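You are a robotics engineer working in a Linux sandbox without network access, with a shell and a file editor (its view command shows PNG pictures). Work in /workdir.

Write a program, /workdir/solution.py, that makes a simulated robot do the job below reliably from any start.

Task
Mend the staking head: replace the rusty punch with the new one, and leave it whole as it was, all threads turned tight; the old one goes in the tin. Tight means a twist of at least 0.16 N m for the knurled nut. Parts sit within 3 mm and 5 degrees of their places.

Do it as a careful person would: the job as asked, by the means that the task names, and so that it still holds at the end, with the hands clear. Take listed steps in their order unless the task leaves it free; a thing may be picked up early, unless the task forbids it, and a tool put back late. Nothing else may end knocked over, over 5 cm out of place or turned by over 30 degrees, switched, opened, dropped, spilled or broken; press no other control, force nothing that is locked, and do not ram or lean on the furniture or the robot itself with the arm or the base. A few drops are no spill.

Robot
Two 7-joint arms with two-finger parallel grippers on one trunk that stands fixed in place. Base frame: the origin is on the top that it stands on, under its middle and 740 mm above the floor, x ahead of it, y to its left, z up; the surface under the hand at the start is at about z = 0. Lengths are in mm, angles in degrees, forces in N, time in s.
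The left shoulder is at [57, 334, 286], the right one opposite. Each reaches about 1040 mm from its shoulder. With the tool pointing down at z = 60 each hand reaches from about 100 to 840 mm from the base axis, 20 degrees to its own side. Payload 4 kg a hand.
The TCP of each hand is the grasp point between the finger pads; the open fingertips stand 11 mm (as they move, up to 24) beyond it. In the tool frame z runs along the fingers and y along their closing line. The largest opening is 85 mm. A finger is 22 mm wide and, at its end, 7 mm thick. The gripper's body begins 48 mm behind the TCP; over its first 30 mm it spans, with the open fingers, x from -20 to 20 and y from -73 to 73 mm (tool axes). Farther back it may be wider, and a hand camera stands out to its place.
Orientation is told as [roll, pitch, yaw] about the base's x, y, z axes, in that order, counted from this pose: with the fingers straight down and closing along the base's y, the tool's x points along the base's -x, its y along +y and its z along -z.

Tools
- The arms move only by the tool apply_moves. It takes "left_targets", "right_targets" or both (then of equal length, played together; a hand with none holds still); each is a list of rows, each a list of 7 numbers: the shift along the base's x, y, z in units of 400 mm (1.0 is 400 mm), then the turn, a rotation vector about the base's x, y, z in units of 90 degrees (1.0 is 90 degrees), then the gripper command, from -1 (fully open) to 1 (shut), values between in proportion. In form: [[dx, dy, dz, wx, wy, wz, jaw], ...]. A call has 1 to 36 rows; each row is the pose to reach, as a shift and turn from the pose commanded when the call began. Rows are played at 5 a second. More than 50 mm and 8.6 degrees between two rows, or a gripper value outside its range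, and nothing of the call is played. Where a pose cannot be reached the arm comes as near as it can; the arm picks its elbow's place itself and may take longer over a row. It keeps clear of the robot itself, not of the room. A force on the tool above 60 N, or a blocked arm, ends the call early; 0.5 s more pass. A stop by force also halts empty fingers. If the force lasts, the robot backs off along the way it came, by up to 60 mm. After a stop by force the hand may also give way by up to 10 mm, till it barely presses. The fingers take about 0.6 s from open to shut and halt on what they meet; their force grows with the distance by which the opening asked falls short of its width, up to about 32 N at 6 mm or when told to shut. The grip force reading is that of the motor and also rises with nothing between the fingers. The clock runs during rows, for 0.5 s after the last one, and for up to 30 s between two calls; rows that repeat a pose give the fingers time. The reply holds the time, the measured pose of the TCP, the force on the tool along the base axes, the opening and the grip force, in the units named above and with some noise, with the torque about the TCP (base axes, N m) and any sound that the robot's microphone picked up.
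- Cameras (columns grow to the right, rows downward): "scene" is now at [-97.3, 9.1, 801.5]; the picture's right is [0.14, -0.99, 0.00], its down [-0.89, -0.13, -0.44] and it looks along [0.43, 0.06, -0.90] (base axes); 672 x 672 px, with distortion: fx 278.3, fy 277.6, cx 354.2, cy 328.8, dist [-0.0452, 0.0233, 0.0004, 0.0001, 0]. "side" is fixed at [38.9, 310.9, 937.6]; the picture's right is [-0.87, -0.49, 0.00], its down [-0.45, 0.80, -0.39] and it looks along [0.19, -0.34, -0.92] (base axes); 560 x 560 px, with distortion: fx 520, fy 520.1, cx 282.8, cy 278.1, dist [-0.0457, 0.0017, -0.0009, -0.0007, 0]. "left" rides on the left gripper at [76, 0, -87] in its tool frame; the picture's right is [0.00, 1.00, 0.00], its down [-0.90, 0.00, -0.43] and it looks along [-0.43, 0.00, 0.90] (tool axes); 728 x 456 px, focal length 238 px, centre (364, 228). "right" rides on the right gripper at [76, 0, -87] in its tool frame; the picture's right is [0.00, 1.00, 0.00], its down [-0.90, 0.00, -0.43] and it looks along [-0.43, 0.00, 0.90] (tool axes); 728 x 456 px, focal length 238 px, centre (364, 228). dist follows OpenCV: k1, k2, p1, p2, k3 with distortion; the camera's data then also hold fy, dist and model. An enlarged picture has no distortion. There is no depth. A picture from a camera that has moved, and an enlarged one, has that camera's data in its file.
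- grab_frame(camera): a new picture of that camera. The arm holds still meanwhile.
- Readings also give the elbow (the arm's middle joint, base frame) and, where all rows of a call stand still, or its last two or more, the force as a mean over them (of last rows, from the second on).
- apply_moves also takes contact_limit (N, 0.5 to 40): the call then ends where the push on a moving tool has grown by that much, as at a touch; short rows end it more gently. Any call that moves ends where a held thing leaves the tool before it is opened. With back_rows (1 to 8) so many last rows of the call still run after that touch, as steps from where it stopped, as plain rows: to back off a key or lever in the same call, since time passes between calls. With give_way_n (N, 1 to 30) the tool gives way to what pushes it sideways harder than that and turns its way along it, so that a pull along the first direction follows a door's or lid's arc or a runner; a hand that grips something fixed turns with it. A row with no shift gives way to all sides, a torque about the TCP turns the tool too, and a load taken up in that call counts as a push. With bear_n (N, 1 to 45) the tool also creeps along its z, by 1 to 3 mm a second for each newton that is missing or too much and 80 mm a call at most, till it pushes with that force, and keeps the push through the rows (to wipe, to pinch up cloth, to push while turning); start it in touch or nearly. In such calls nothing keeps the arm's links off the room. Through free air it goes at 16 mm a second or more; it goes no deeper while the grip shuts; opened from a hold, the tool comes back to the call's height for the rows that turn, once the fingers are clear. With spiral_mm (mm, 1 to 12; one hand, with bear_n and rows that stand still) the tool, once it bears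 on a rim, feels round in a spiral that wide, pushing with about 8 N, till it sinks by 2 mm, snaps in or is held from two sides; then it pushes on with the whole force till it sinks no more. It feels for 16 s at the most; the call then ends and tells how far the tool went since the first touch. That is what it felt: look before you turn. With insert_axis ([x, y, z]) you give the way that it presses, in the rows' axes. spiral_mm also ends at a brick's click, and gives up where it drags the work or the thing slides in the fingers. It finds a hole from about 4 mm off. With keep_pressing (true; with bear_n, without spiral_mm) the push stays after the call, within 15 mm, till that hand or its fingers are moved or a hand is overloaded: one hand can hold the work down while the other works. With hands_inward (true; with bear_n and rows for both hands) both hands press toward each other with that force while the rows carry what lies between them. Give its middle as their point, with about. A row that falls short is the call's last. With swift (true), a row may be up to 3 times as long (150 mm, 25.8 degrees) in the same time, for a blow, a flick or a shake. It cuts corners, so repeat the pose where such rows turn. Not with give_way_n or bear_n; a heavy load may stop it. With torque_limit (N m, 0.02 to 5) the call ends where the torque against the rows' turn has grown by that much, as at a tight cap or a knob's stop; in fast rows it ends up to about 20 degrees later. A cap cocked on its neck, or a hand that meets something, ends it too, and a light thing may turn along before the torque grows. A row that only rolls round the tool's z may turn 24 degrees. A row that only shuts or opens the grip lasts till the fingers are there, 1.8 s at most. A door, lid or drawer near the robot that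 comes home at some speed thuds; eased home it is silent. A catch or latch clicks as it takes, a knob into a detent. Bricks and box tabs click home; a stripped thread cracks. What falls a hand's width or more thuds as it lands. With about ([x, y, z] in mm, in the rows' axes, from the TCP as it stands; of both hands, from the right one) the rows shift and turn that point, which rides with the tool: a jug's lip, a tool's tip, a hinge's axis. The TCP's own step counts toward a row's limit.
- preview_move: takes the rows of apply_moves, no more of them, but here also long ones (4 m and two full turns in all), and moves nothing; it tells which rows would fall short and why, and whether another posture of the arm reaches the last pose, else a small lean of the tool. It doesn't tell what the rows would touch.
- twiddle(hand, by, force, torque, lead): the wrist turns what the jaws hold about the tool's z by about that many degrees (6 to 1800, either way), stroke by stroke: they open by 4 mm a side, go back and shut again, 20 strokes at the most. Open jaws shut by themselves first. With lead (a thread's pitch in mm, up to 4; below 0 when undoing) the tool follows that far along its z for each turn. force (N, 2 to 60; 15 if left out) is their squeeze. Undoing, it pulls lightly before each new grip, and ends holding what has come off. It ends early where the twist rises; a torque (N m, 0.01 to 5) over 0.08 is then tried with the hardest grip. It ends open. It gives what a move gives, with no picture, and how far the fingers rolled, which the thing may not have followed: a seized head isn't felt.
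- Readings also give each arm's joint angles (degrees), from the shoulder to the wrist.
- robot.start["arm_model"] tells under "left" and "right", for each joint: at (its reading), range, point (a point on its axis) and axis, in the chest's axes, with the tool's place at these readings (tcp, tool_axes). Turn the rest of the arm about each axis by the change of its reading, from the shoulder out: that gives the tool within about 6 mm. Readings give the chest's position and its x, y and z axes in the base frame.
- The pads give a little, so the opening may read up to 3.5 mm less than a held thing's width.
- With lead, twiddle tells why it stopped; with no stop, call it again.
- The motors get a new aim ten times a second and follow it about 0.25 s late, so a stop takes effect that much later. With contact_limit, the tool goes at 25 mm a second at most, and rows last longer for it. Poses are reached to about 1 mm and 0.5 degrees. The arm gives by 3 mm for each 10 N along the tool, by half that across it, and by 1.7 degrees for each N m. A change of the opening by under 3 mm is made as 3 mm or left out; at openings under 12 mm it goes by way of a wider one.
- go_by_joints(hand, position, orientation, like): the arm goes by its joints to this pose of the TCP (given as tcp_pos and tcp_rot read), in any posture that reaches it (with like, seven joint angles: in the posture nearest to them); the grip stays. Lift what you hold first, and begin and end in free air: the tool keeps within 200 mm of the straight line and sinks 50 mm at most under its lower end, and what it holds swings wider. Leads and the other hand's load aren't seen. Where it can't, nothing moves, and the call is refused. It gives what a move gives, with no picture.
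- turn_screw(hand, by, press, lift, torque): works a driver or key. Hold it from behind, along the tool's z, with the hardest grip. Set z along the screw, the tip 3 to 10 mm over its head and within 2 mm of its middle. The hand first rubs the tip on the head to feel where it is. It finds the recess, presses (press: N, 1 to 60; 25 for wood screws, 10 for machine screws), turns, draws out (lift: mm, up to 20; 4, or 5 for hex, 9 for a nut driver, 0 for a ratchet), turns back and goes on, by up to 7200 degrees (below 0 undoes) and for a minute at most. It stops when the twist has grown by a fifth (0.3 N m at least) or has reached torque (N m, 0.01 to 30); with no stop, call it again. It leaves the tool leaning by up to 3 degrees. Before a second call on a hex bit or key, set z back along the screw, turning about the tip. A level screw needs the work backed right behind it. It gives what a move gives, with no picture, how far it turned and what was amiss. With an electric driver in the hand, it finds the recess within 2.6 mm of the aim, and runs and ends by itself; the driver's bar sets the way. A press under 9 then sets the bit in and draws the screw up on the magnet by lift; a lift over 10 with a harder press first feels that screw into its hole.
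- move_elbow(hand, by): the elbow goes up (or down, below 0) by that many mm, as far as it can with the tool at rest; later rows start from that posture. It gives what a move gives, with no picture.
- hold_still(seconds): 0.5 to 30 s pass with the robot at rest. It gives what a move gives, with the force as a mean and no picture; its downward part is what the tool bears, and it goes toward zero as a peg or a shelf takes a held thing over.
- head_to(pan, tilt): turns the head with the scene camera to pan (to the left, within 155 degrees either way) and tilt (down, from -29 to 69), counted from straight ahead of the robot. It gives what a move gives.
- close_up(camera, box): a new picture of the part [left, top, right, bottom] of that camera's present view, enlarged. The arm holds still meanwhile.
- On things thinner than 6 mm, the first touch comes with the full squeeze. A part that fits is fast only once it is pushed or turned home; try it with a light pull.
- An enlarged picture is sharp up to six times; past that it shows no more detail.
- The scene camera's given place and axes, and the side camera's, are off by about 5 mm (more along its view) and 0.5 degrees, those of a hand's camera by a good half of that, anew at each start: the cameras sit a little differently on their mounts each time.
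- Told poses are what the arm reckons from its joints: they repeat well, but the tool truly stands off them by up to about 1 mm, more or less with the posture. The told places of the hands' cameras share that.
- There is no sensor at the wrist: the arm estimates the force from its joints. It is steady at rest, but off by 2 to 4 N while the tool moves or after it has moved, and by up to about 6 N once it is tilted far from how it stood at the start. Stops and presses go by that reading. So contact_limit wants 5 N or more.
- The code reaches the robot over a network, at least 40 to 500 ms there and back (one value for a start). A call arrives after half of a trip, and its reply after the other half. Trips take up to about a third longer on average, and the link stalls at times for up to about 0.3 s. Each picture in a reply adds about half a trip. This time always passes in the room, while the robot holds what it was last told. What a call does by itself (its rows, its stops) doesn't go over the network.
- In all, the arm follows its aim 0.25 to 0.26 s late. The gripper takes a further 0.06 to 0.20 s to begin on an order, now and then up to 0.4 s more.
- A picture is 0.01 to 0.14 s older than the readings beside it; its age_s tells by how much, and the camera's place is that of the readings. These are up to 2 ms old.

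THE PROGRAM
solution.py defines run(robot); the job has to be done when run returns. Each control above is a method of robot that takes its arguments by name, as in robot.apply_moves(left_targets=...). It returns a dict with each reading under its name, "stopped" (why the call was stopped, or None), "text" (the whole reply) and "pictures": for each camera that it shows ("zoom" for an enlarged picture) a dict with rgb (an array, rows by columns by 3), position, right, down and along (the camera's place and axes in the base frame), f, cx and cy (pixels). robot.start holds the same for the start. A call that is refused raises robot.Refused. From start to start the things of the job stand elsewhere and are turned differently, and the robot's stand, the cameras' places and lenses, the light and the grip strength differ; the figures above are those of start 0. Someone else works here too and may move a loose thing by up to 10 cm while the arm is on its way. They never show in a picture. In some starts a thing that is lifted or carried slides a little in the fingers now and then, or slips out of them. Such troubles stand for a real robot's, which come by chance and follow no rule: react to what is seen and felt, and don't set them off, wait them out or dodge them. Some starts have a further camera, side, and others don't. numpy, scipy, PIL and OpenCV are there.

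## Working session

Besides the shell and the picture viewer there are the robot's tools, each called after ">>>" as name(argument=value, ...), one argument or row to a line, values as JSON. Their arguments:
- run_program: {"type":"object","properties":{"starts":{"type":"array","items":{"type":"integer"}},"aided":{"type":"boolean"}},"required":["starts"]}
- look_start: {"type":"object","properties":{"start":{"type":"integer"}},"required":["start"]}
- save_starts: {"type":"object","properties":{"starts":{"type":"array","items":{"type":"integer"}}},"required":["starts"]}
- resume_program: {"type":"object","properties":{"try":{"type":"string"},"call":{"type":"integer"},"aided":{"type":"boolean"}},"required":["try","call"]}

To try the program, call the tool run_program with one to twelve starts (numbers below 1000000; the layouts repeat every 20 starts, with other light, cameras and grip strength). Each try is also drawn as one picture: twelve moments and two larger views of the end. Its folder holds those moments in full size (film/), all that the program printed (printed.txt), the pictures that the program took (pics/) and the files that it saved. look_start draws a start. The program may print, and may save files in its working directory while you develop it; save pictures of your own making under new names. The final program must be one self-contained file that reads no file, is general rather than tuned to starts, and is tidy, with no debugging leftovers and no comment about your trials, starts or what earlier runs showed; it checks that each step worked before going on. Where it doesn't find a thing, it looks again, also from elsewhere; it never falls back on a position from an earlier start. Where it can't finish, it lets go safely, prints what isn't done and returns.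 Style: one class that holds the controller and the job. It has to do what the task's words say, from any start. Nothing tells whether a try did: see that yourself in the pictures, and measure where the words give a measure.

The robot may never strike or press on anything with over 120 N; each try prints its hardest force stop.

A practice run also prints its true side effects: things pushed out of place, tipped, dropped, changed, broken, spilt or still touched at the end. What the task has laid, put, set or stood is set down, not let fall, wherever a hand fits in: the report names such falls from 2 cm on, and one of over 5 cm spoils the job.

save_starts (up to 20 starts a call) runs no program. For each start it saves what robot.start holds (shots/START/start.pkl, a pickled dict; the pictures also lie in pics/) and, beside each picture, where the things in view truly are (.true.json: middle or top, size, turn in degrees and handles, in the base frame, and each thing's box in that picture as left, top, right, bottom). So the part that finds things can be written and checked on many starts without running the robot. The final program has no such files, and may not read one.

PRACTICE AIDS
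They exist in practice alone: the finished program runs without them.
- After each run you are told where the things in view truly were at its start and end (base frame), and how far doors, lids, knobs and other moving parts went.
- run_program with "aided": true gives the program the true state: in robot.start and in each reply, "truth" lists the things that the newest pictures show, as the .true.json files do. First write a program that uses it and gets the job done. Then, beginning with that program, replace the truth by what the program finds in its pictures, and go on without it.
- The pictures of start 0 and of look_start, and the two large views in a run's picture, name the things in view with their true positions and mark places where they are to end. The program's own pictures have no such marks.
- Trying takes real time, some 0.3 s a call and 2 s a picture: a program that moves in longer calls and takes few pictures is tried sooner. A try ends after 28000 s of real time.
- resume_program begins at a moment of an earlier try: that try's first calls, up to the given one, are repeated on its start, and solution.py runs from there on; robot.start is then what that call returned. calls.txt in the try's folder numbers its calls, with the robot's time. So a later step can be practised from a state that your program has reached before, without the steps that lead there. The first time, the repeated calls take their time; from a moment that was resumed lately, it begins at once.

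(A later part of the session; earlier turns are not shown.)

```bash
cd /workdir; sed -n 820,1210p dev/core.py
```

```text
        """Go straight down till a touch; tell whether it got to within the slack of the goal."""
        for _ in range(3):
            start = self.stance()[2]
            self.move([np.r_[goal[:2], start, goal[3:]], goal], step=2 if self.held else 4, contact_limit=force)
            if self.stance()[2] < goal[2] + slack:
                return True
            if self.stance()[2] > start - 1.5 or force > 10:
                break
        return False

    def fingers(self, opening):
        self.openings[self.hand] = opening
        self.stay()

    def stay(self, **options):
        row = [0] * 6 + [1 - 2 * self.openings[self.hand] / WIDE_OPEN]
        self.call('apply_moves', **{f'{self.hand}_targets': [row] * 2}, **options)

    def clear_height(self, stance):
        return stance[2] + CLEAR_HEIGHT - self.lowest(stance)

    def rise(self):
        if not self.held and self.openings[self.hand] == 0:
            self.fingers(min(max(self.width() + 18, 32), WIDE_OPEN))
        now = self.stance()
        if now[2] < self.clear_height(now):
            self.move([np.r_[now[:2], self.clear_height(now), now[3:]]], step=20)

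    def turn_toward(self, goal):
        """The turn to the yaw of a stance that leaves the last joint nearest to the middle of its range."""
        now = self.stance()
        side = 1 if self.hand == 'right' else -1
        drift = self.wrap(self.easy_yaw(self.hand, goal) - self.easy_yaw(self.hand, now))
        roll = self.readings[f'{self.hand}_joint angles'][6] - side * drift
        turn = self.wrap(goal[3] - now[3])
        return min((turn - 360, turn, turn + 360), key=lambda option: abs(roll + side * option))

    def route(self, goal, onward=()):
        """A way to a stance above everything on the bench that the arm can follow, or None."""
        now = self.stance()
        height = max(self.clear_height(now), self.clear_height(goal))
        first = np.r_[now[:2], max(now[2], height), now[3:]]
        last = np.r_[goal[:2], max(goal[2], height), now[3] + self.turn_toward(goal), goal[4]]
        for bend in (0, 120):
            goals = [first + (last - first) * share + [bend * (0 < share < 1), 0, 0, 0, 0]
                     for share in (0, 1 / 3, 2 / 3, 1)] + [goal]
            text = self.call('preview_move', **self.rows(self.between(goals + list(onward), 300, 60)))['text']
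            if 'every row is in reach' in text:
                return goals
            if 'no clear posture' in text:
                break
        return None

    def go_best(self, options, lift, back=0, way_out=0, required=True):
        """Go over the cheapest stance that the arm reaches and can rise from; return where it hovers.

        An option is (cost, stance, opening), perhaps with further stances that the arm has to get to from there.
        """
        for cost, stance, opening, *further in sorted(options, key=lambda option: option[0])[:40]:
            if not np.isfinite(cost):
                break
            hover = stance + [*back * self.heading(stance[3]) + UP * lift, 0, 0]
            goals = self.route(hover, [self.raised(stance, lift), stance, *further, self.raised([stance, *further][-1], way_out)])
            if goals and not self.move(goals[:-1], must_reach=False):
                self.openings[self.hand] = opening
                self.move(goals[-1:], step=25)
                return hover
        if required:
            self.stuck = self.hand
            raise RuntimeError('no clear way leads there')
        return None

    def go_with_best_hand(self, options, lift, onward=None, way_out=0):
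        """The same with the hand that has it easier there and at the place to go on to; None if neither gets there."""
        priced = {}
        for hand in self.shoulders:
            extra = 25 * (hand != self.hand)
            if onward is not None:
                extra += self.strain(hand, np.r_[onward[:2], 60, 0, 0]) / 2 + 400 * (hand == self.stuck)
            priced[hand] = [(cost + extra + self.effort(hand, stance), stance, *rest)
                            for cost, stance, *rest in options if np.isfinite(cost)]
        for hand in sorted(filter(priced.get, priced), key=lambda name: min(option[0] for option in priced[name])):
            self.use(hand)
            hover = self.go_best(priced[hand], lift, way_out=way_out, required=False)
            if hover is not None:
                return hover
        return None

    def use(self, hand):
        if hand != self.hand:
            self.park()
            self.hand = hand
        if hand not in self.mounts:
            self.calibrate()

    def park(self):
        """Take the hand to its own side, with the elbow out of the other arm's way."""
        if self.hand in self.parked:
            return
        self.rise()
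        side = np.sign(self.shoulders[self.hand][1])
        at, joints = np.multiply(PARK_AT, [1, side, 1]), np.multiply(PARK_JOINTS, [side, 1, 1, 1, 1, 1, 1])
        yaw = float(self.easy_yaw(self.hand, at))
        goals = self.route(np.r_[at, yaw, 0]) or self.route(np.r_[at, self.stance()[3], 0])
        there = goals is not None and not self.move(goals, must_reach=False)
        if not there:
            self.move([np.r_[self.stance()[:2], at[2], self.stance()[3], 0]], must_reach=False)
        if not there or np.abs(self.readings[f'{self.hand}_joint angles'] - joints).max() > 40:
            if not any(self.unwind(at, yaw, joints) for _ in range(4)) and not there:
                raise RuntimeError(f'the {self.hand} arm finds no way to its side')
        self.parked.add(self.hand)

    def unwind(self, at, yaw, joints):
        """Bring the arm to a pose in a given posture; tell whether a way was found."""
        try:
            self.call('go_by_joints', hand=self.hand, position=at.tolist(), orientation=[0, 0, yaw], like=joints.tolist())
        except RuntimeError:
            return False
        return True

    def park_both(self):
        working = self.hand
        for hand in sorted(self.shoulders, key=lambda name: -abs(self.readings[f'{name}_tcp_pos'][1])):
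            self.hand = hand
            self.park()
        self.hand = working

    # ------------------------------------------------------------------ pictures

    def picture(self, camera, box=None):
        """A picture with its camera; a hand camera's place is corrected by its calibration."""
        if box is None:
            data = self.call('grab_frame', camera=camera)['pictures'][camera]
        else:
            data = self.call('close_up', camera=camera, box=[float(edge) for edge in box])['pictures']['zoom']
        view = Record(rgb=np.ascontiguousarray(data['rgb']), f=data['f'], centre=np.array([data['cx'], data['cy']]) - 0.5,
                      eye=np.array(data['position'], float), tool=None, near=None, enough=30, width=self.width(),
                      axes=np.array([data['right'], data['down'], data['along']], float))
        if camera in self.mounts:
            axes = Rotation.from_matrix(view.axes.T @ CAMERA_AXES).as_matrix()
            view.tool = (view.eye - axes @ CAMERA_AT, axes)
            view.eye, view.axes = view.tool[0] + axes @ self.mounts[camera][0], self.mounts[camera][1] @ axes.T
        return view

    def close_view(self, point, size):
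        """An enlarged picture from the hand that shows so many mm round a point."""
        origin, axes = self.tool()
        at, looks = self.mounts[self.hand]
        local = looks @ ((point - origin) @ axes - at)
        lens = self.lenses[self.hand]
        frame = np.array(lens['rgb'].shape[1::-1], float)
        half = np.clip(size * lens['f'] * np.linalg.norm(local) / local[2] ** 2, 42, frame[1] / 2) * frame / frame[1]
        middle = np.clip(local[:2] / local[2] * lens['f'] + [lens['cx'], lens['cy']], half, frame - half)
        return self.picture(self.hand, [*(middle - half), *(middle + half)])

    def scene_view(self):
        self.park_both()
        lens = self.lenses['scene']
        half = 0.55 * lens['f']
        view = self.picture('scene', [lens['cx'] - half, lens['cy'] - half, lens['cx'] + half, lens['cy'] + half])
        view.eye[:2] += self.scene_error
        return view

    @staticmethod
    def project(view, points):
        local = (points - view.eye) @ view.axes.T
        return local[..., :2] / local[..., 2:].clip(1) * view.f + view.centre

    def flatten(self, view, image, height):
        """An image of a view laid on the map, as if all in it were at one height."""
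        pixels = self.project(view, np.dstack([MAP, np.full(MAP.shape[:2], height)])).astype(np.float32)
        return cv2.remap(image, pixels[..., 0], pixels[..., 1], cv2.INTER_LINEAR)

    @staticmethod
    def coloured(view, colour):
        hsv = cv2.cvtColor(cv2.blur(view.rgb, (3, 3)), cv2.COLOR_RGB2HSV).astype(np.float32)
        low, high = COLOURS['bench']
        bench = (hsv[..., 0] > low[0]) & (hsv[..., 0] < high[0]) & (hsv[..., 1] > low[1])
        hsv[..., 2] /= np.median(hsv[..., 2][bench]) if bench.mean() > 0.03 else 100
        return np.float32(cv2.inRange(hsv, *COLOURS[colour]) > 0)

    @staticmethod
    def mean_over(layer, pattern):
        return cv2.filter2D(np.float32(layer), -1, np.float32(pattern) / pattern.sum(), borderType=cv2.BORDER_CONSTANT)

    @staticmethod
    def depth_in(region):
        """For each cell of a region on the map, the distance to its border."""
        return cv2.distanceTransform(np.uint8(region), cv2.DIST_L2, 3).clip(0, 500) * CELL

    def ring_mean(self, layer, inner, outer):
        span = np.arange(-int(outer / CELL), int(outer / CELL) + 1) * CELL
        radius = np.hypot(*np.meshgrid(span, span))
        return self.mean_over(layer, (radius >= inner) & (radius <= outer))

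    # ------------------------------------------------------------------ the layout of the bench

    def find_layout(self):
        """Look from the head, and from other angles as long as something is missing."""
        self.park_both()
        self.head = self.tin = self.block = None
        for pan, tilt in ((0, 69), (35, 66), (-35, 66), (0, 52)):
            self.call('head_to', pan=pan, tilt=tilt)
            self.pan = pan
            view = self.scene_view()
            self.find_head(view)
            if self.head is not None:
                self.tin = self.tin or self.find_tin(view)
                self.block = self.block or self.find_block(view)
                if self.tin and self.block:
                    break
        else:
            raise RuntimeError('not all of them are in view')
        self.map_bench(view)
        seen_at = self.head[:2].copy()
        if not self.look_from_above(self.head + UP * 120, on_head=True) or self.see_on_head(CAP, 28) is None:
            raise RuntimeError('the hand camera does not see the cap')
        self.scene_error += self.head[:2] - seen_at
        view.eye[:2] += self.head[:2] - seen_at
        self.map_bench(view)
        self.first_view = view
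        self.places[NEW] = (np.r_[self.block.at, BLOCK_FLOOR], LEVEL)

    def survey(self):
        """Take a new look at the bench, on which things may have been moved."""
        view = self.scene_view()
        self.find_head(view)
        self.map_bench(view)
        return view

    def find_head(self, view):
        """Place the head by its dark square plate with bench round it, unless it is known better."""
        bench = self.flatten(view, self.coloured(view, 'bench'), PLATE_TOP)
        plate = self.flatten(view, self.coloured(view, 'slate'), PLATE_TOP) * (1 - bench)
        plate[np.linalg.norm(MAP, axis=2) < 70] = 0
        span = np.arange(-110, 111, CELL)
        offsets = np.stack(np.meshgrid(span, span, indexing='ij'), -1)
        found = []
        for yaw in range(0, 90, 5):
            edge = self.distance(self.prism((0, 0), 0, (60, 60), yaw=yaw), offsets)
            score = self.mean_over(plate, np.abs(edge + 8) < 8) * self.mean_over(bench, np.abs(edge - 8) < 8)
            found.append((score.max(), MAP[np.unravel_index(score.argmax(), score.shape)], yaw))
        score, at, yaw = max(found, key=lambda entry: entry[0])
        if score > 0.4:
            self.head_yaw = yaw
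            if self.head is None or np.linalg.norm(at - self.head[:2]) > 7:
                self.head = np.r_[at, 0.0]

    def rectangles(self, view, colour, top, closing):
        """The footprints of upright things of one colour: (middle, sides with the longer first, yaw)."""
        mask = self.coloured(view, colour)
        layer = np.uint8(self.flatten(view, mask, 0) * self.flatten(view, mask, top) > 0.5)
        layer = cv2.morphologyEx(layer, cv2.MORPH_OPEN, np.ones((2, 2), np.uint8))
        count, labels = cv2.connectedComponents(cv2.dilate(layer, np.ones((closing, closing), np.uint8)))
        for label in range(1, count):
            points = MAP[(labels == label) & (layer > 0)]
            if len(points) > 300:
                middle, sides, yaw = cv2.minAreaRect(np.float32(points))
                yield np.array(middle), np.sort(sides)[::-1], yaw + 90 * (sides[0] < sides[1])

    def find_tin(self, view):
        for middle, sides, yaw in self.rectangles(view, 'orange', TIN_TOP, 15):
            if np.abs(sides - [130, 100]).max() < 22:
                return self.prism(middle, TIN_TOP, (55, 40), 10, yaw)
        return None

    def find_block(self, view):
        """A white block of the right size with bench round it."""
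        bench = self.ring_mean(self.flatten(view, self.coloured(view, 'bench'), 0), 54, 64)
        found = [(np.abs(sides - [70, 60]).max() + 30 * (1 - self.on_map(bench, middle)), middle, yaw)
                 for middle, sides, yaw in self.rectangles(view, 'white', BLOCK_TOP, 3)]
        misfit, middle, yaw = min(found, key=lambda entry: entry[0], default=(np.inf, None, None))
        return self.prism(middle, BLOCK_TOP, (35, 30), yaw=yaw) if misfit < 30 else None

    def find_tin_from_hand(self):
        for lift in (0, 110, 100):
            if lift:
                self.move([self.raised(self.stance(), lift)])
            tin = self.find_tin(self.picture(self.hand))
            if tin:
                self.tin = tin
                return
        raise RuntimeError('the tin is not seen from the hand')

    def map_bench(self, view):
        """Note the tin, the block, the bare bench, its outline and the leaflet: a big leaning sheet that shows the cap."""
        self.tin, self.block = self.find_tin(view) or self.tin, self.find_block(view) or self.block
        flat = self.flatten(view, view.rgb, 0)
        bench = self.flatten(view, self.coloured(view, 'bench'), 0) * (1 - self.unlike(flat, cv2.medianBlur(flat, 15)))
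        self.free = self.depth_in(self.ring_mean(bench, 0, 4) > 0.65)
        outline = cv2.convexHull(cv2.findNonZero(np.uint8(self.free > 12)))
        self.inside = self.depth_in(np.pad(cv2.fillConvexPoly(np.zeros(bench.shape), outline, 1)[1:-1, 1:-1], 1)) + 12
        yellow = self.flatten(view, self.coloured(view, 'yellow'), 0)
        white = np.uint8(self.flatten(view, self.coloured(view, 'white'), 0) > 0.5)
        white[np.linalg.norm(MAP - self.head[:2], axis=2) < 90] = 0
        outside = np.ones_like(white)
        for contour in cv2.findContours(cv2.morphologyEx(white, cv2.MORPH_CLOSE, np.ones((3, 3), np.uint8)),
                                        cv2.RETR_EXTERNAL, cv2.CHAIN_APPROX_SIMPLE)[0]:
            sheet = cv2.fillPoly(np.zeros_like(white), [contour], 1) > 0
            if sheet.sum() * CELL ** 2 > 15000 and yellow[sheet].sum() * CELL ** 2 > 400:
                outside[sheet] = 0
        self.leaflet = self.depth_in(outside)
        self.leaflet_foot = np.abs(MAP[outside == 0][:, 0]).min(initial=MAP.max())

    # ------------------------------------------------------------------ finding a part again

    def search(self, part):
        """Look on the head from two sides, then over the bench; a poor match counts only once nothing better shows."""
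        view, yaw = self.survey(), None
        for _ in range(2 * self.belongs_on_top(part)):
            self.look_from_above(self.head + UP * 120, on_head=True, not_from=yaw)
            yaw, pose = self.stance()[3], self.see_on_head(part, 16)
            if pose is not None:
                self.stack.append(part)
                return pose
        pose, quality = None, FIT_OK
        for count, point in enumerate(self.candidates(part, view)):
            pose, quality = max((pose, quality), self.identify(part, point), key=lambda fit: fit[1])
            if pose is not None and quality > FIT_SURE - 0.025 * count:
                break
        if pose is None:
            raise RuntimeError(f'the {part} is not found')
        return pose

    def candidates(self, part, view):
        """Places where a part may be, from the head's view and then from the hand's; each is brought into sight."""
        homes = {NEW: [np.r_[self.block.at, BLOCK_TOP]], OLD: [np.r_[self.tin.at, TIN_FLOOR]]}
        for point in self.sightings(part, view, 4) + homes.get(part, []):
            if self.look_from_above(point):
                yield point
        round_head = [self.head + radius * self.heading(yaw) + UP * PLATE_TOP
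                      for radius, yaw in product((60, 200), (0, 90, -90, 180))]
        for point in round_head[:2] + [65 * self.heading(self.pan)] + round_head[2:]:
            if self.look_from_above(point):
                yield from self.sightings(part, self.picture(self.hand), 4)

    def belongs_on_top(self, part):
        return len(self.stack) == {OLD: 0, NEW: 0, COLLAR: 1, NUT: 2, CAP: 3}[part]

    def look_from_above(self, point, on_head=False, not_from=None):
        """Bring a hand camera to where it sees a point; tell whether that worked."""
        options = []
        for yaw in range(0, 360, 30):
            for pitch in (0, 25, -25):
                stance = np.array([max(point[0], 80), point[1], 0, yaw, pitch], float)
                stance[2] = self.clear_height(stance) + 15
                sight = np.linspace(stance[:3] + self.frame(stance) @ CAMERA_AT, point, 30)
                prisms = [prism for prism in self.obstacles(None, on_head, False) if prism.top > point[2] + 5]
                hidden = 3 * max(20 - self.gap(sight, prisms, point), 0)
                repeated = 150 * (not_from is not None and abs(self.wrap(yaw - not_from)) < 80)
                options.append((self.crowding(stance, None, 70) + hidden + repeated, stance, 70))
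        return self.go_with_best_hand(options, 0) is not None

    def sightings(self, part, view, count):
        """The likeliest places of a part in a view: spots of its size that stand out and were not there at first."""
        spec = PARTS[part]
        height = spec.radius
        flat = self.flatten(view, view.rgb, height)
        usual = cv2.medianBlur(flat, 2 * int(spec.radius * 1.3 + 6) + 1)
        odd = self.unlike(flat, usual) * (0.3 + self.flatten(view, self.coloured(view, spec.colour), height))
        known = np.zeros(view.rgb.shape[:2], np.uint8)
        if view.tool is None:
            odd *= self.unlike(flat, self.flatten(view, self.first_view.rgb, height))
        else:
            known[int(0.64 * len(known)):] = 1
        solids = [self.prism_of(other, pose) for other, pose in self.places.items()
                  if pose is not None and other not in self.stack]
        spans = [(prism.at, 0, prism.top, prism.radius + prism.half.max()) for prism in solids + self.head_fittings()]
        for at, low, high, radius in spans + [(self.head[:2], BODY_TOP, self.stack_top(), 19)]:
            ring = [at + (radius + 3) * self.heading(yaw)[:2] for yaw in range(0, 360, 30)]
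            outline = self.project(view, np.array([(*xy, z) for xy in ring for z in (low, high)]))
            cv2.fillConvexPoly(known, cv2.convexHull(np.int32(outline.clip(-5000, 5000))), 1)
        odd *= self.flatten(view, 1 - np.float32(known), height) * (self.leaflet > 0) * (self.inside > 12) * (MAP[..., 0] > 0)
        odd /= 1 + (np.linalg.norm(MAP - self.head[:2], axis=2) / 400) ** 2
        size = 0.7 * spec.radius / CELL
        score = cv2.GaussianBlur(odd, (0, 0), size) - cv2.GaussianBlur(odd, (0, 0), 4 * size)
        points = []
        while len(points) < count and score.max() > 0.02:
            at = MAP[np.unravel_index(score.argmax(), score.shape)]
            score[np.linalg.norm(MAP - at, axis=2) < 15 + spec.radius] = 0
            ray = (np.r_[at, height] - view.eye) / (height - view.eye[2])
            tops = [prism.top for prism in self.platforms()
                    if self.distance(prism, (view.eye + ray * (prism.top + height - view.eye[2]))[:2]) < 0]
            ground = max(tops, default=0)
            points.append(np.r_[(view.eye + ray * (ground + height - view.eye[2]))[:2], ground])
        return points

    @staticmethod
    def unlike(image, other):
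        """From 0 to 1, how much two images differ beyond their exposure."""
        ratio = np.log((np.float32(image) + 20) / (np.float32(other) + 20))
```

```bash
cd /workdir; sed -n 1210,1580p dev/core.py
```

```text
        ratio = np.log((np.float32(image) + 20) / (np.float32(other) + 20))
        ratio -= np.median(ratio[image.max(2) > 0], 0)
        return np.clip((np.abs(ratio).max(2) - 0.1) / 0.25, 0, 1)

    def identify(self, part, point):
        """The best pose of a part near a point, whether it stands, lies or leans on something, and its quality."""
        spec = PARTS[part]
        reach = 14 + spec.length / 4
        view = self.close_view(point + UP * spec.radius, reach + spec.length * 0.6)
        view.enough = 130
        ray = (point + UP * spec.radius - view.eye) / (point[2] + spec.radius - view.eye[2])

        def lying(ground, slope):
            height = ground + (spec.radius + slope * spec.length / 2) / np.hypot(1, slope)
            middle = view.eye + ray * (height - view.eye[2])
            axes = [self.axes_along(self.heading(yaw) + UP * rise) for yaw in range(0, 360, 10) for rise in {slope, -slope}]
            return [(middle - axis[:, 2] * spec.length / 2, axis) for axis in axes]

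        kinds = []
        for ground in {0} | {prism.top for prism in self.platforms() if self.distance(prism, point[:2]) < 15}:
            base = view.eye + ray * (ground + spec.radius - view.eye[2]) - UP * spec.radius
            kinds += [[(base, LEVEL)], lying(ground, 0)]
            if part == NEW and ground == BLOCK_TOP:
                kinds.append([(np.r_[base[:2], BLOCK_FLOOR], LEVEL)])
        if any(abs(self.distance(prism, point[:2])) < spec.length / 2 for prism in self.platforms()):
            kinds += [lying(0, slope) for slope in spec.slopes]
        fits = []
        for poses in kinds:
            pose, quality = self.fit_loose(view, part, poses, reach)
            contrast = self.share(view, part, pose, spec.colour) - self.share(view, part, pose, spec.colour, 2.2)
            doubt = sum(miss.doubt for miss in self.misses_at(self.middle(part, pose)))
            fits.append((pose, quality * self.could_rest(part, pose) + 0.3 * (contrast - 0.3) - doubt))
        return max(fits, key=lambda fit: fit[1])

    def could_rest(self, part, pose):
        """Whether a part has something under it and is not inside another thing."""
        spec, middle, low, rise = PARTS[part], self.middle(part, pose), self.bottom(part, pose), pose[1][2, 2]
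        if part == NEW and self.stands(pose) and self.distance(self.block, middle[:2]) < -5:
            return low > BLOCK_FLOOR - 3.5
        if self.leans(pose) and abs(rise) < 0.85:
            upper_end = middle + np.sign(rise) * pose[1][:, 2] * spec.length / 2
            return low < 5 and any(self.distance(prism, upper_end[:2]) < 3 < self.distance(prism, middle[:2]) + 6
                                   for prism in self.platforms())
        tops = [prism.top for prism in self.platforms() if self.distance(prism, middle[:2]) < 5]
        return (low < 3.5 or any(abs(low - top) < 3.5 for top in tops)) and all(
            self.distance(prism, middle[:2]) > 0.6 * spec.radius * (prism.top > middle[2]) - 5
            for prism in self.obstacles(part, from_above=False) if prism.base < low < prism.top - 3.5 and prism is not self.tin)

    # ------------------------------------------------------------------ measuring parts

    def see_loose(self, part, pose, reach):
        """The exact pose of a part that should be within reach of a given one, or None."""
        view = self.close_view(self.middle(part, pose), reach + PARTS[part].length * 0.45 + PARTS[part].radius)
        seen, quality = self.fit_loose(view, part, [pose], reach)
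        as_expected = np.linalg.norm(self.middle(part, seen) - self.middle(part, pose)) < 2.5
        return seen if quality > FIT_OK - 0.1 * as_expected else None

    def fit_loose(self, view, part, poses, reach):
        """Fit a part that rests on a flat top, also end for end; return its pose and the quality."""
        spec, leaning = PARTS[part], self.leans(poses[0])
        standing = self.stands(poses[0]) and not leaning
        sunk = part == NEW and standing and self.distance(self.block, poses[0][0][:2]) < 5
        shape = 'glint' if part == NEW and not standing else spec.shape
        model = Record(solids=[(shape, 0)], others=[], floor=BLOCK_TOP if sunk else -np.inf)
        tilt, lift = (0.01, 1) if standing else (0.06, 1.5) if leaning else (0.004, 0.2)
        freedom = self.freedom(np.diag([3, 3, lift]), np.diag([tilt, tilt, 0 if standing else 0.15]))
        pose, quality = self.fit(view, model, poses, LEVEL[:2], reach, freedom)
        if not standing:
            turned = self.turned(pose, self.middle(part, pose), UP, range(-6, 7, 3))
            pose, quality = self.fit(view, model, turned, LEVEL[:2], 2.5, freedom)
        flipped = (pose[0] + pose[1][:, 2] * spec.length, pose[1] * [1, -1, -1])
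        if part == COLLAR and pose[1][2, 2] < -0.7:
            pose = flipped
        elif part in (CAP, NUT):
            pose, quality = max((pose, quality), self.fit(view, model, [flipped], LEVEL[:2], 1.5, freedom),
                                key=lambda fit: fit[1] + 0.04 * (fit[0] is pose))
        return pose, quality * self.colour_fits(view, part, pose)

    def colour_fits(self, view, part, pose):
        """Whether a fitted part has its colour: this tells brass from screw heads and rust from steel."""
        if part == NEW:
            return self.share(view, part, pose, 'orange') < 0.6
        return part == NUT or self.share(view, part, pose, PARTS[part].colour) > 0.15

    def share(self, view, part, pose, colour, scale=1):
        """How much of a part's thick end has a colour, with its girth scaled."""
        spec, mask = PARTS[part], np.zeros(view.rgb.shape[:2], np.uint8)
        ring = [scale * spec.radius * self.heading(yaw) + UP * z
                for yaw in range(0, 360, 30) for z in (0, min(spec.length, 5 * spec.radius))]
        outline = self.project(view, pose[0] + np.array(ring) @ pose[1].T)
        cv2.fillConvexPoly(mask, cv2.convexHull(np.int32(outline.clip(-5000, 5000))), 1)
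        return (self.coloured(view, colour) * mask).sum() / max(mask.sum(), 1)

    def view_of_head(self, reach=8):
        top = self.stack_top()
        return self.close_view(self.head + UP * (top + BODY_TOP) / 2, reach + 22 + 0.3 * (top - BODY_TOP))

    def find_axis(self, view, reach, covered_by=None):
        """Place the head by the holder and the parts that sit on it; tell whether that worked."""
        solids = [('holder', 0)] + [(PARTS[part].shape, PARTS[part].seat) for part in self.stack if part != covered_by]
        others = [(PARTS[covered_by].shape, (self.head + UP * PARTS[covered_by].seat, LEVEL))] if covered_by else []
        if self.held:
            others.append((PARTS[self.held.part].shape, self.held_pose(self.stance())))
        model = Record(solids=solids, others=others, floor=-np.inf)
        pose, quality = self.fit(view, model, [(self.head * [1, 1, 0], LEVEL)], LEVEL[:2], reach,
                                 self.freedom(np.diag([3, 3, 1]), np.zeros((0, 3))))
        if quality > FIT_OK - 0.1:
            self.head = pose[0]
        return quality > FIT_OK - 0.1

    def see_on_head(self, part, reach=6):
        """The pose of a part on top of the head, or None if it is not there."""
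        spec = PARTS[part]
        view = self.view_of_head(reach) if part in self.stack else self.close_view(self.head + UP * 112, 62)
        centred = part != CAP and self.find_axis(view, min(reach, 8), covered_by=part)
        below = [('holder', (self.head, LEVEL))]
        below += [(PARTS[other].shape, (self.head + UP * PARTS[other].seat, LEVEL)) for other in self.stack if other != part]
        model = Record(solids=[(spec.shape, 0)], others=below, floor=-np.inf)
        poses = [(self.head + UP * (spec.seat + rise), LEVEL) for rise in np.arange(0, 13, 1.5 if centred else 4)]
        play = 0.4 if centred else 3
        pose, quality = self.fit(view, model, poses, LEVEL[:2], 0.5 if centred else reach,
                                 self.freedom(np.diag([play, play, 3]), 0.005 * LEVEL[:2]))
        if quality < FIT_OK - 0.16 * centred or not self.colour_fits(view, part, pose):
            return None
        if not centred:
            self.head[:2] = pose[0][:2]
        rise = pose[0][2] - self.head[2] - spec.seat
        return self.head + UP * (spec.seat + rise * (rise > SEAT_PLAY)), LEVEL

    def check_hold(self):
        """See how the part sits in the fingers; tell whether it has slid."""
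        part, spec = self.held.part, PARTS[self.held.part]
        view = self.close_view(self.middle(part, self.held_pose(self.stance())), 12 + spec.length * 0.4 + spec.radius)
        origin, axes = view.tool
        pose, has_slid = self.fit_held(view, spec, (origin + axes @ self.held.pose[0], axes @ self.held.pose[1]))
        self.held = self.grasp(part, pose, view.tool)
        return has_slid

    def fit_held(self, view, spec, expected):
        """Fit a held part where it should be, and where its weight may have drawn and turned it."""
        x, y, z = view.tool[1].T
        across = np.cross(y, UP)
        model = Record(solids=[(spec.shape, 0)], others=[], floor=-np.inf)
        kept, kept_quality = self.fit(view, model, [expected], [x, z], 0.3,
                                      self.freedom([0.3 * x, 0.3 * y, 0.3 * z], [0.01 * x, 0.004 * y]))
        pivot = view.tool[0] + z * (self.tip(view.width) - 6)
        turned = self.turned((expected[0] - 5 * UP, expected[1]), pivot - 5 * UP, y, range(-30, 31, 5))
        slid, slid_quality = self.fit(view, model, turned, [0.3 * across, UP], 8,
                                      self.freedom([0.6 * across, 0.3 * y, 2 * UP], [0.01 * x, 0.03 * y]))
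        has_slid = slid_quality > max(kept_quality + 0.1, FIT_OK - 0.1)
        return slid if has_slid else kept, has_slid

    # ------------------------------------------------------------------ calibrating a hand camera

    def calibrate(self):
        """Find the camera's true place on the hand from how it sees the finger pads against the bench."""
        at = np.r_[max(self.head[0], 220), self.head[1] / 2, 235]
        options = []
        for yaw in range(0, 360, 30):
            behind = at[:2] + np.outer([130, 180, 230], self.heading(yaw)[:2])
            stance = np.r_[at, yaw, 0]
            options.append((self.rate(stance) - self.on_map(self.free, behind).clip(0, 70).mean(), stance, WIDE_OPEN))
        for _ in range(3):
            yaw = self.go_best(options, 0)[3]
            views = []
            for opening, box in ((85, (189, 230, 539, 449)), (40, (252, 225, 476, 365)), (14, (252, 225, 476, 365))):
                self.fingers(opening)
                views.append(self.picture(self.hand, box))
            mount, quality = self.fit_mount(views)
            if quality > FIT_OK:
                self.mounts[self.hand] = mount
                return
            options = [option for option in options if abs(self.wrap(option[1][3] - yaw)) > 45]
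        raise RuntimeError(f'the {self.hand} camera does not see its fingers')

    def fit_mount(self, views):
        def edges(view, pose):
            points, tangents = self.pad_edges(view.width)
            return pose[0] + (points - CAMERA_AT) @ pose[1].T, tangents @ pose[1].T

        for view in views:
            view.eye, view.axes = CAMERA_AT, CAMERA_AXES
            self.find_edges(view)
        pose = (CAMERA_AT, LEVEL)
        for reach, count in ((12.5, 21), (1.5, 7)):
            shifts = self.grid(LEVEL, reach, count)
            score = sum(self.agreement(view, *edges(view, pose), shifts, max(2, reach / count * view.f / 100)) for view in views)
            pose = (pose[0] + shifts[score.argmax()], LEVEL)
        pose = self.refine(views, edges, pose, self.freedom(3 * LEVEL, 0.006 * LEVEL))
        quality = np.mean([self.agreement(view, *edges(view, pose)) for view in views])
        return (CAMERA_AT + (CAMERA_AT - pose[0]) @ pose[1], CAMERA_AXES @ pose[1]), quality

    def pad_edges(self, width):
        """Points and tangents of the edges of the pads that their camera sees, in the tool frame."""
        end = self.tip(width) + 0.002 * width
        root, half, corner, y = end - PAD.length, PAD.half, PAD.corner, width / 2 + 0.075
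        sight = CAMERA_AT[[0, 2]] - (half - corner, end - corner)
        grazing = np.arctan2(sight[1], sight[0]) + np.arccos(corner / np.linalg.norm(sight))
        x, z = half - corner + corner * np.cos(grazing), end - corner + corner * np.sin(grazing)
        lines = [((half, y + PAD.rubber, root + 1), (half, y + PAD.rubber, end - corner), 24),
                 ((half, y + PAD.thick, root + 1), (half, y + PAD.thick, end - corner), 24),
                 ((-half, y, root + 1), (-half, y, end - corner), 24),
                 ((half, y + PAD.rubber + 0.7, root), (half, y + PAD.thick - 0.7, root), 8),
                 ((x, y + 0.7, z), (x, y + PAD.thick - 0.7, z), 12),
                 ((corner - half, y, end), (half - corner, y, end), 8)]
        arc = np.radians(np.linspace(10, 80, 8))
        points = np.vstack([np.linspace(a, b, count) for a, b, count in lines] + [
            np.c_[corner - half - corner * np.cos(arc), np.full(8, y), end - corner + corner * np.sin(arc)]])
        tangents = np.vstack([np.tile(np.subtract(b, a), (count, 1)) for a, b, count in lines] + [
            np.c_[np.sin(arc), np.zeros(8), np.cos(arc)]])
        return np.vstack([points, points * [1, -1, 1]]), np.vstack([tangents, tangents * [1, -1, 1]])

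    # ------------------------------------------------------------------ fitting edges

    def fit(self, view, model, poses, directions, reach, freedom):
        """Search the poses, shifted along two directions, for the best fit of a model; return it and its quality."""
        def edges(_, pose):
            return self.model_edges(view, model, pose)

        self.find_edges(view)
        scale = view.f / np.linalg.norm(poses[0][0] + model.solids[-1][1] * UP - view.eye)
        step = max(reach / 14, 2 / scale)
        shifts = self.grid(directions, reach, 2 * int(reach / step) + 1)
        starts = []
        for pose in poses:
            points, tangents = edges(view, pose)
            if len(points) >= 20:
                score = self.agreement(view, points, tangents, shifts, max(1.5, 0.6 * step * scale))
                starts.append((score.max(), (pose[0] + shifts[score.argmax()], pose[1])))
        fits = [(poses[0], 0.0)]
        shifts = self.grid(directions, min(2 * step, reach), 13)
        for _, pose in sorted(starts, key=lambda start: -start[0])[:3]:
            pose = (pose[0] + shifts[self.agreement(view, *edges(view, pose), shifts).argmax()], pose[1])
            pose = self.refine([view], edges, pose, freedom)
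            fits.append((pose, self.agreement(view, *edges(view, pose))[0]))
        return max(fits, key=lambda fit: fit[1])

    @staticmethod
    def freedom(shifts, turns):
        """Motions of one standard deviation as rows of (shift in mm, turn in radians)."""
        return np.vstack([np.c_[shifts, np.zeros((len(shifts), 3))], np.c_[np.zeros((len(turns), 3)), turns]])

    @staticmethod
    def grid(directions, reach, count):
        steps = np.linspace(-reach, reach, count) if count > 1 else [0]
        return np.stack(np.meshgrid(*[steps] * len(directions)), -1).reshape(-1, len(directions)) @ np.array(directions)

    @staticmethod
    def find_edges(view):
        """Add gradients to a view, and for each direction the distance to the nearest edge that runs so."""
        if view.near is not None:
            return
        image = cv2.GaussianBlur(np.sqrt(np.float32(view.rgb) + 6), (0, 0), 1.2)
        view.gx, view.gy = gx, gy = cv2.Sobel(image, cv2.CV_32F, 1, 0) / 8, cv2.Sobel(image, cv2.CV_32F, 0, 1) / 8
        view.noise = max(float(np.median(np.hypot(gx, gy).max(2))), 0.012)
        scaled = [np.int16(np.clip(gradient * 100 / view.noise, -2e4, 2e4)) for gradient in (gx, gy)]
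        edge = cv2.Canny(*scaled, 250, 450, L2gradient=True) > 0
        heading = np.arctan2(2 * (gx * gy).sum(2), (gx ** 2 - gy ** 2).sum(2)) / (2 * np.pi) * EDGE_BINS
        view.near = np.stack([cv2.distanceTransform(
            np.uint8(~edge | (np.abs((heading - index + EDGE_BINS / 2) % EDGE_BINS - EDGE_BINS / 2) > 1.1)),
            cv2.DIST_L2, 3) for index in range(EDGE_BINS)]).clip(0, 100)

    def normals(self, view, points, tangents):
        along = self.project(view, points + 0.01 * tangents) - self.project(view, points)
        return along[:, ::-1] * [-1, 1] / (np.linalg.norm(along, axis=1, keepdims=True) + 1e-12)

    def agreement(self, view, points, tangents, shifts=np.zeros((1, 3)), tolerance=1.5):
        """For each shift, the share of the model's edge points that lie on an edge of the picture."""
        normals = self.normals(view, points, tangents)
        bins = np.round(np.arctan2(normals[:, 1], normals[:, 0]) / np.pi * EDGE_BINS).astype(int) % EDGE_BINS
        pixels = np.round(self.project(view, points + shifts[:, None])).astype(int)
        inner = pixels.clip(0, np.array(view.rgb.shape[1::-1]) - 1)
        near = view.near[bins, inner[..., 1], inner[..., 0]]
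        return ((pixels == inner).all(2) * np.exp(-0.5 * (near / tolerance) ** 2)).sum(1) / max(len(points), view.enough)

    def refine(self, views, edges, pose, freedom):
        """Move a pose within its freedom till the model's edges lie on the picture's (Gauss-Newton)."""
        moved = np.zeros(len(freedom))
        for reach in (6, 4, 3, 2, 2, 2):
            matrix, pull = np.eye(len(freedom)), -moved
            for view in views:
                points, tangents = edges(view, pose)
                if len(points) < 5:
                    continue
                normals = self.normals(view, points, tangents)
                offsets, weights = self.edge_offsets(view, points, normals, reach)
                local = (points - view.eye) @ view.axes.T
                slopes = np.c_[normals, -(normals * local[:, :2]).sum(1) / local[:, 2]] * view.f / local[:, 2:] @ view.axes
                jacobian = np.c_[slopes, np.cross(points - pose[0], slopes)] @ freedom.T
                weighted = jacobian.T * weights / (1 + (2 * offsets / reach) ** 2) / 4
                matrix, pull = matrix + weighted @ jacobian, pull + weighted @ offsets
            step = np.linalg.solve(matrix, pull)
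            moved = moved + step
            motion = step @ freedom
            pose = (pose[0] + motion[:3], Rotation.from_rotvec(motion[3:]).as_matrix() @ pose[1])
        return pose

    def edge_offsets(self, view, points, normals, reach):
        """For each point, the pixels along its normal to the best edge, and the weight of that edge."""
        steps = np.arange(-reach - 1, reach + 1.01, 0.5)
        at = np.float32(self.project(view, points)[:, None] + steps[:, None] * normals[:, None])
        gx, gy = (cv2.remap(gradient, at[..., 0], at[..., 1], cv2.INTER_CUBIC) for gradient in (view.gx, view.gy))
        across = np.linalg.norm(gx * normals[:, None, :1] + gy * normals[:, None, 1:], axis=2)
        along = np.linalg.norm(gy * normals[:, None, :1] - gx * normals[:, None, 1:], axis=2)[:, 1:-1]
        before, peak, after = across[:, :-2], across[:, 1:-1], across[:, 2:]
        merit = ((peak >= before) & (peak > after) & (peak > 2 * along)) * peak ** 2 / (peak ** 2 + (6 * view.noise) ** 2)
        merit = merit * np.exp(-0.5 * (steps[1:-1] / reach) ** 2)
        best = np.arange(len(points)), merit.argmax(1)
        curve = np.minimum(before[best] - 2 * peak[best] + after[best], -1e-9)
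        return steps[1:-1][best[1]] + 0.25 * (before[best] - after[best]) / curve * (merit[best] > 0), merit[best]

    def model_edges(self, view, model, pose):
        """Points and tangents of the rings and silhouettes of a model that a view shows."""
        solids = [(shape, (pose[0] + height * pose[1][:, 2], pose[1])) for shape, height in model.solids]
        points, tangents = [], []
        for shape, (origin, axes) in solids:
            local, along = self.outline(SHAPES[shape], (view.eye - origin) @ axes)
            points.append(origin + local @ axes.T)
            tangents.append(along @ axes.T)
        points, tangents = np.vstack(points), np.vstack(tangents)
        shown = ~self.hidden(view, points, solids + model.others) & (points[:, 2] > model.floor)
        return points[shown], tangents[shown]

    @staticmethod
    def outline(shape, eye):
        """Points and tangents of a shape's sharp rings and of its silhouette from an eye."""
        points, tangents = [], []
        for height, radius, sharp in np.vstack([shape.outer, shape.bore]):
            if sharp:
                angles = np.linspace(0, 2 * np.pi, int(np.clip(9 * radius, 12, 72)), endpoint=False)
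                points.append(np.c_[radius * np.cos(angles), radius * np.sin(angles), np.full(len(angles), height)])
                tangents.append(np.c_[-np.sin(angles), np.cos(angles), np.zeros(len(angles))])
        for (z0, r0, _), (z1, r1, _) in zip(shape.outer, shape.outer[1:]):
            cosine = (r0 + (r1 - r0) * (eye[2] - z0) / (z1 - z0)) / np.hypot(*eye[:2]) if z1 - z0 >= 2 else 1
            if abs(cosine) < 1:
                count = int(np.clip((z1 - z0) / 0.7, 2, 30))
                for angle in np.arctan2(eye[1], eye[0]) + np.array([-1, 1]) * np.arccos(cosine):
                    low, high = (np.array([r * np.cos(angle), r * np.sin(angle), z]) for z, r in ((z0, r0), (z1, r1)))
                    points.append(low + np.outer((np.arange(count) + 0.5) / count, high - low))
                    tangents.append(np.tile(high - low, (count, 1)))
        return np.vstack(points), np.vstack(tangents)

    def hidden(self, view, points, solids):
        """Which points are out of the picture, behind a solid or behind the fingers."""
        pixels = self.project(view, points)
        hidden = ((pixels < 3) | (pixels > np.array(view.rgb.shape[1::-1]) - 4)).any(1)
        toward = (view.eye - points) / np.linalg.norm(view.eye - points, axis=1, keepdims=True)
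        samples = points[:, None] + (0.3 * 1.13 ** np.arange(50))[:, None] * toward[:, None]
        for name, (origin, axes) in solids:
            local, shape, skin = (samples - origin) @ axes, SHAPES[name], 0.12
            height, radius = local[..., 2], np.hypot(local[..., 0], local[..., 1])
            outer = np.minimum(*(np.interp(height + shift, *shape.outer.T[:2], left=0, right=0) for shift in (-skin, skin)))
            bore = np.interp(height, *shape.bore.T[:2], left=-1, right=-1)
            hidden |= ((radius < outer - skin) & (radius > bore + skin)).any(1)
        eye, local = (view.eye - view.tool[0]) @ view.tool[1], (points - view.tool[0]) @ view.tool[1]
        z, y = self.tip(view.width), view.width / 2
        for box in (((-11, y + 0.3, z - 38), (11, y + 7, z)), ((-7, y + 6, z - 38), (7, y + 13, z - 7)),
                    ((-19, y + 1, -70), (19, 70, z - 44)), ((-32, -40, -120), (32, 40, -62))):
            for side in ([1, 1, 1], [1, -1, 1]):
                crossings = (np.array(box)[:, None] - local * side) / ((eye - local) * side + 1e-9)
                hidden |= crossings.min(0).max(1).clip(0) < crossings.max(0).min(1)
        return hidden


def run(robot):
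    Mender(robot).run()
```

```bash
cd /workdir; cp dev/core.py solution.py; python -c "import ast;ast.parse(open('solution.py').read())"; awk 'length>130{print FILENAME": "FNR": "length}' solution.py
```

```text
(no output)
```

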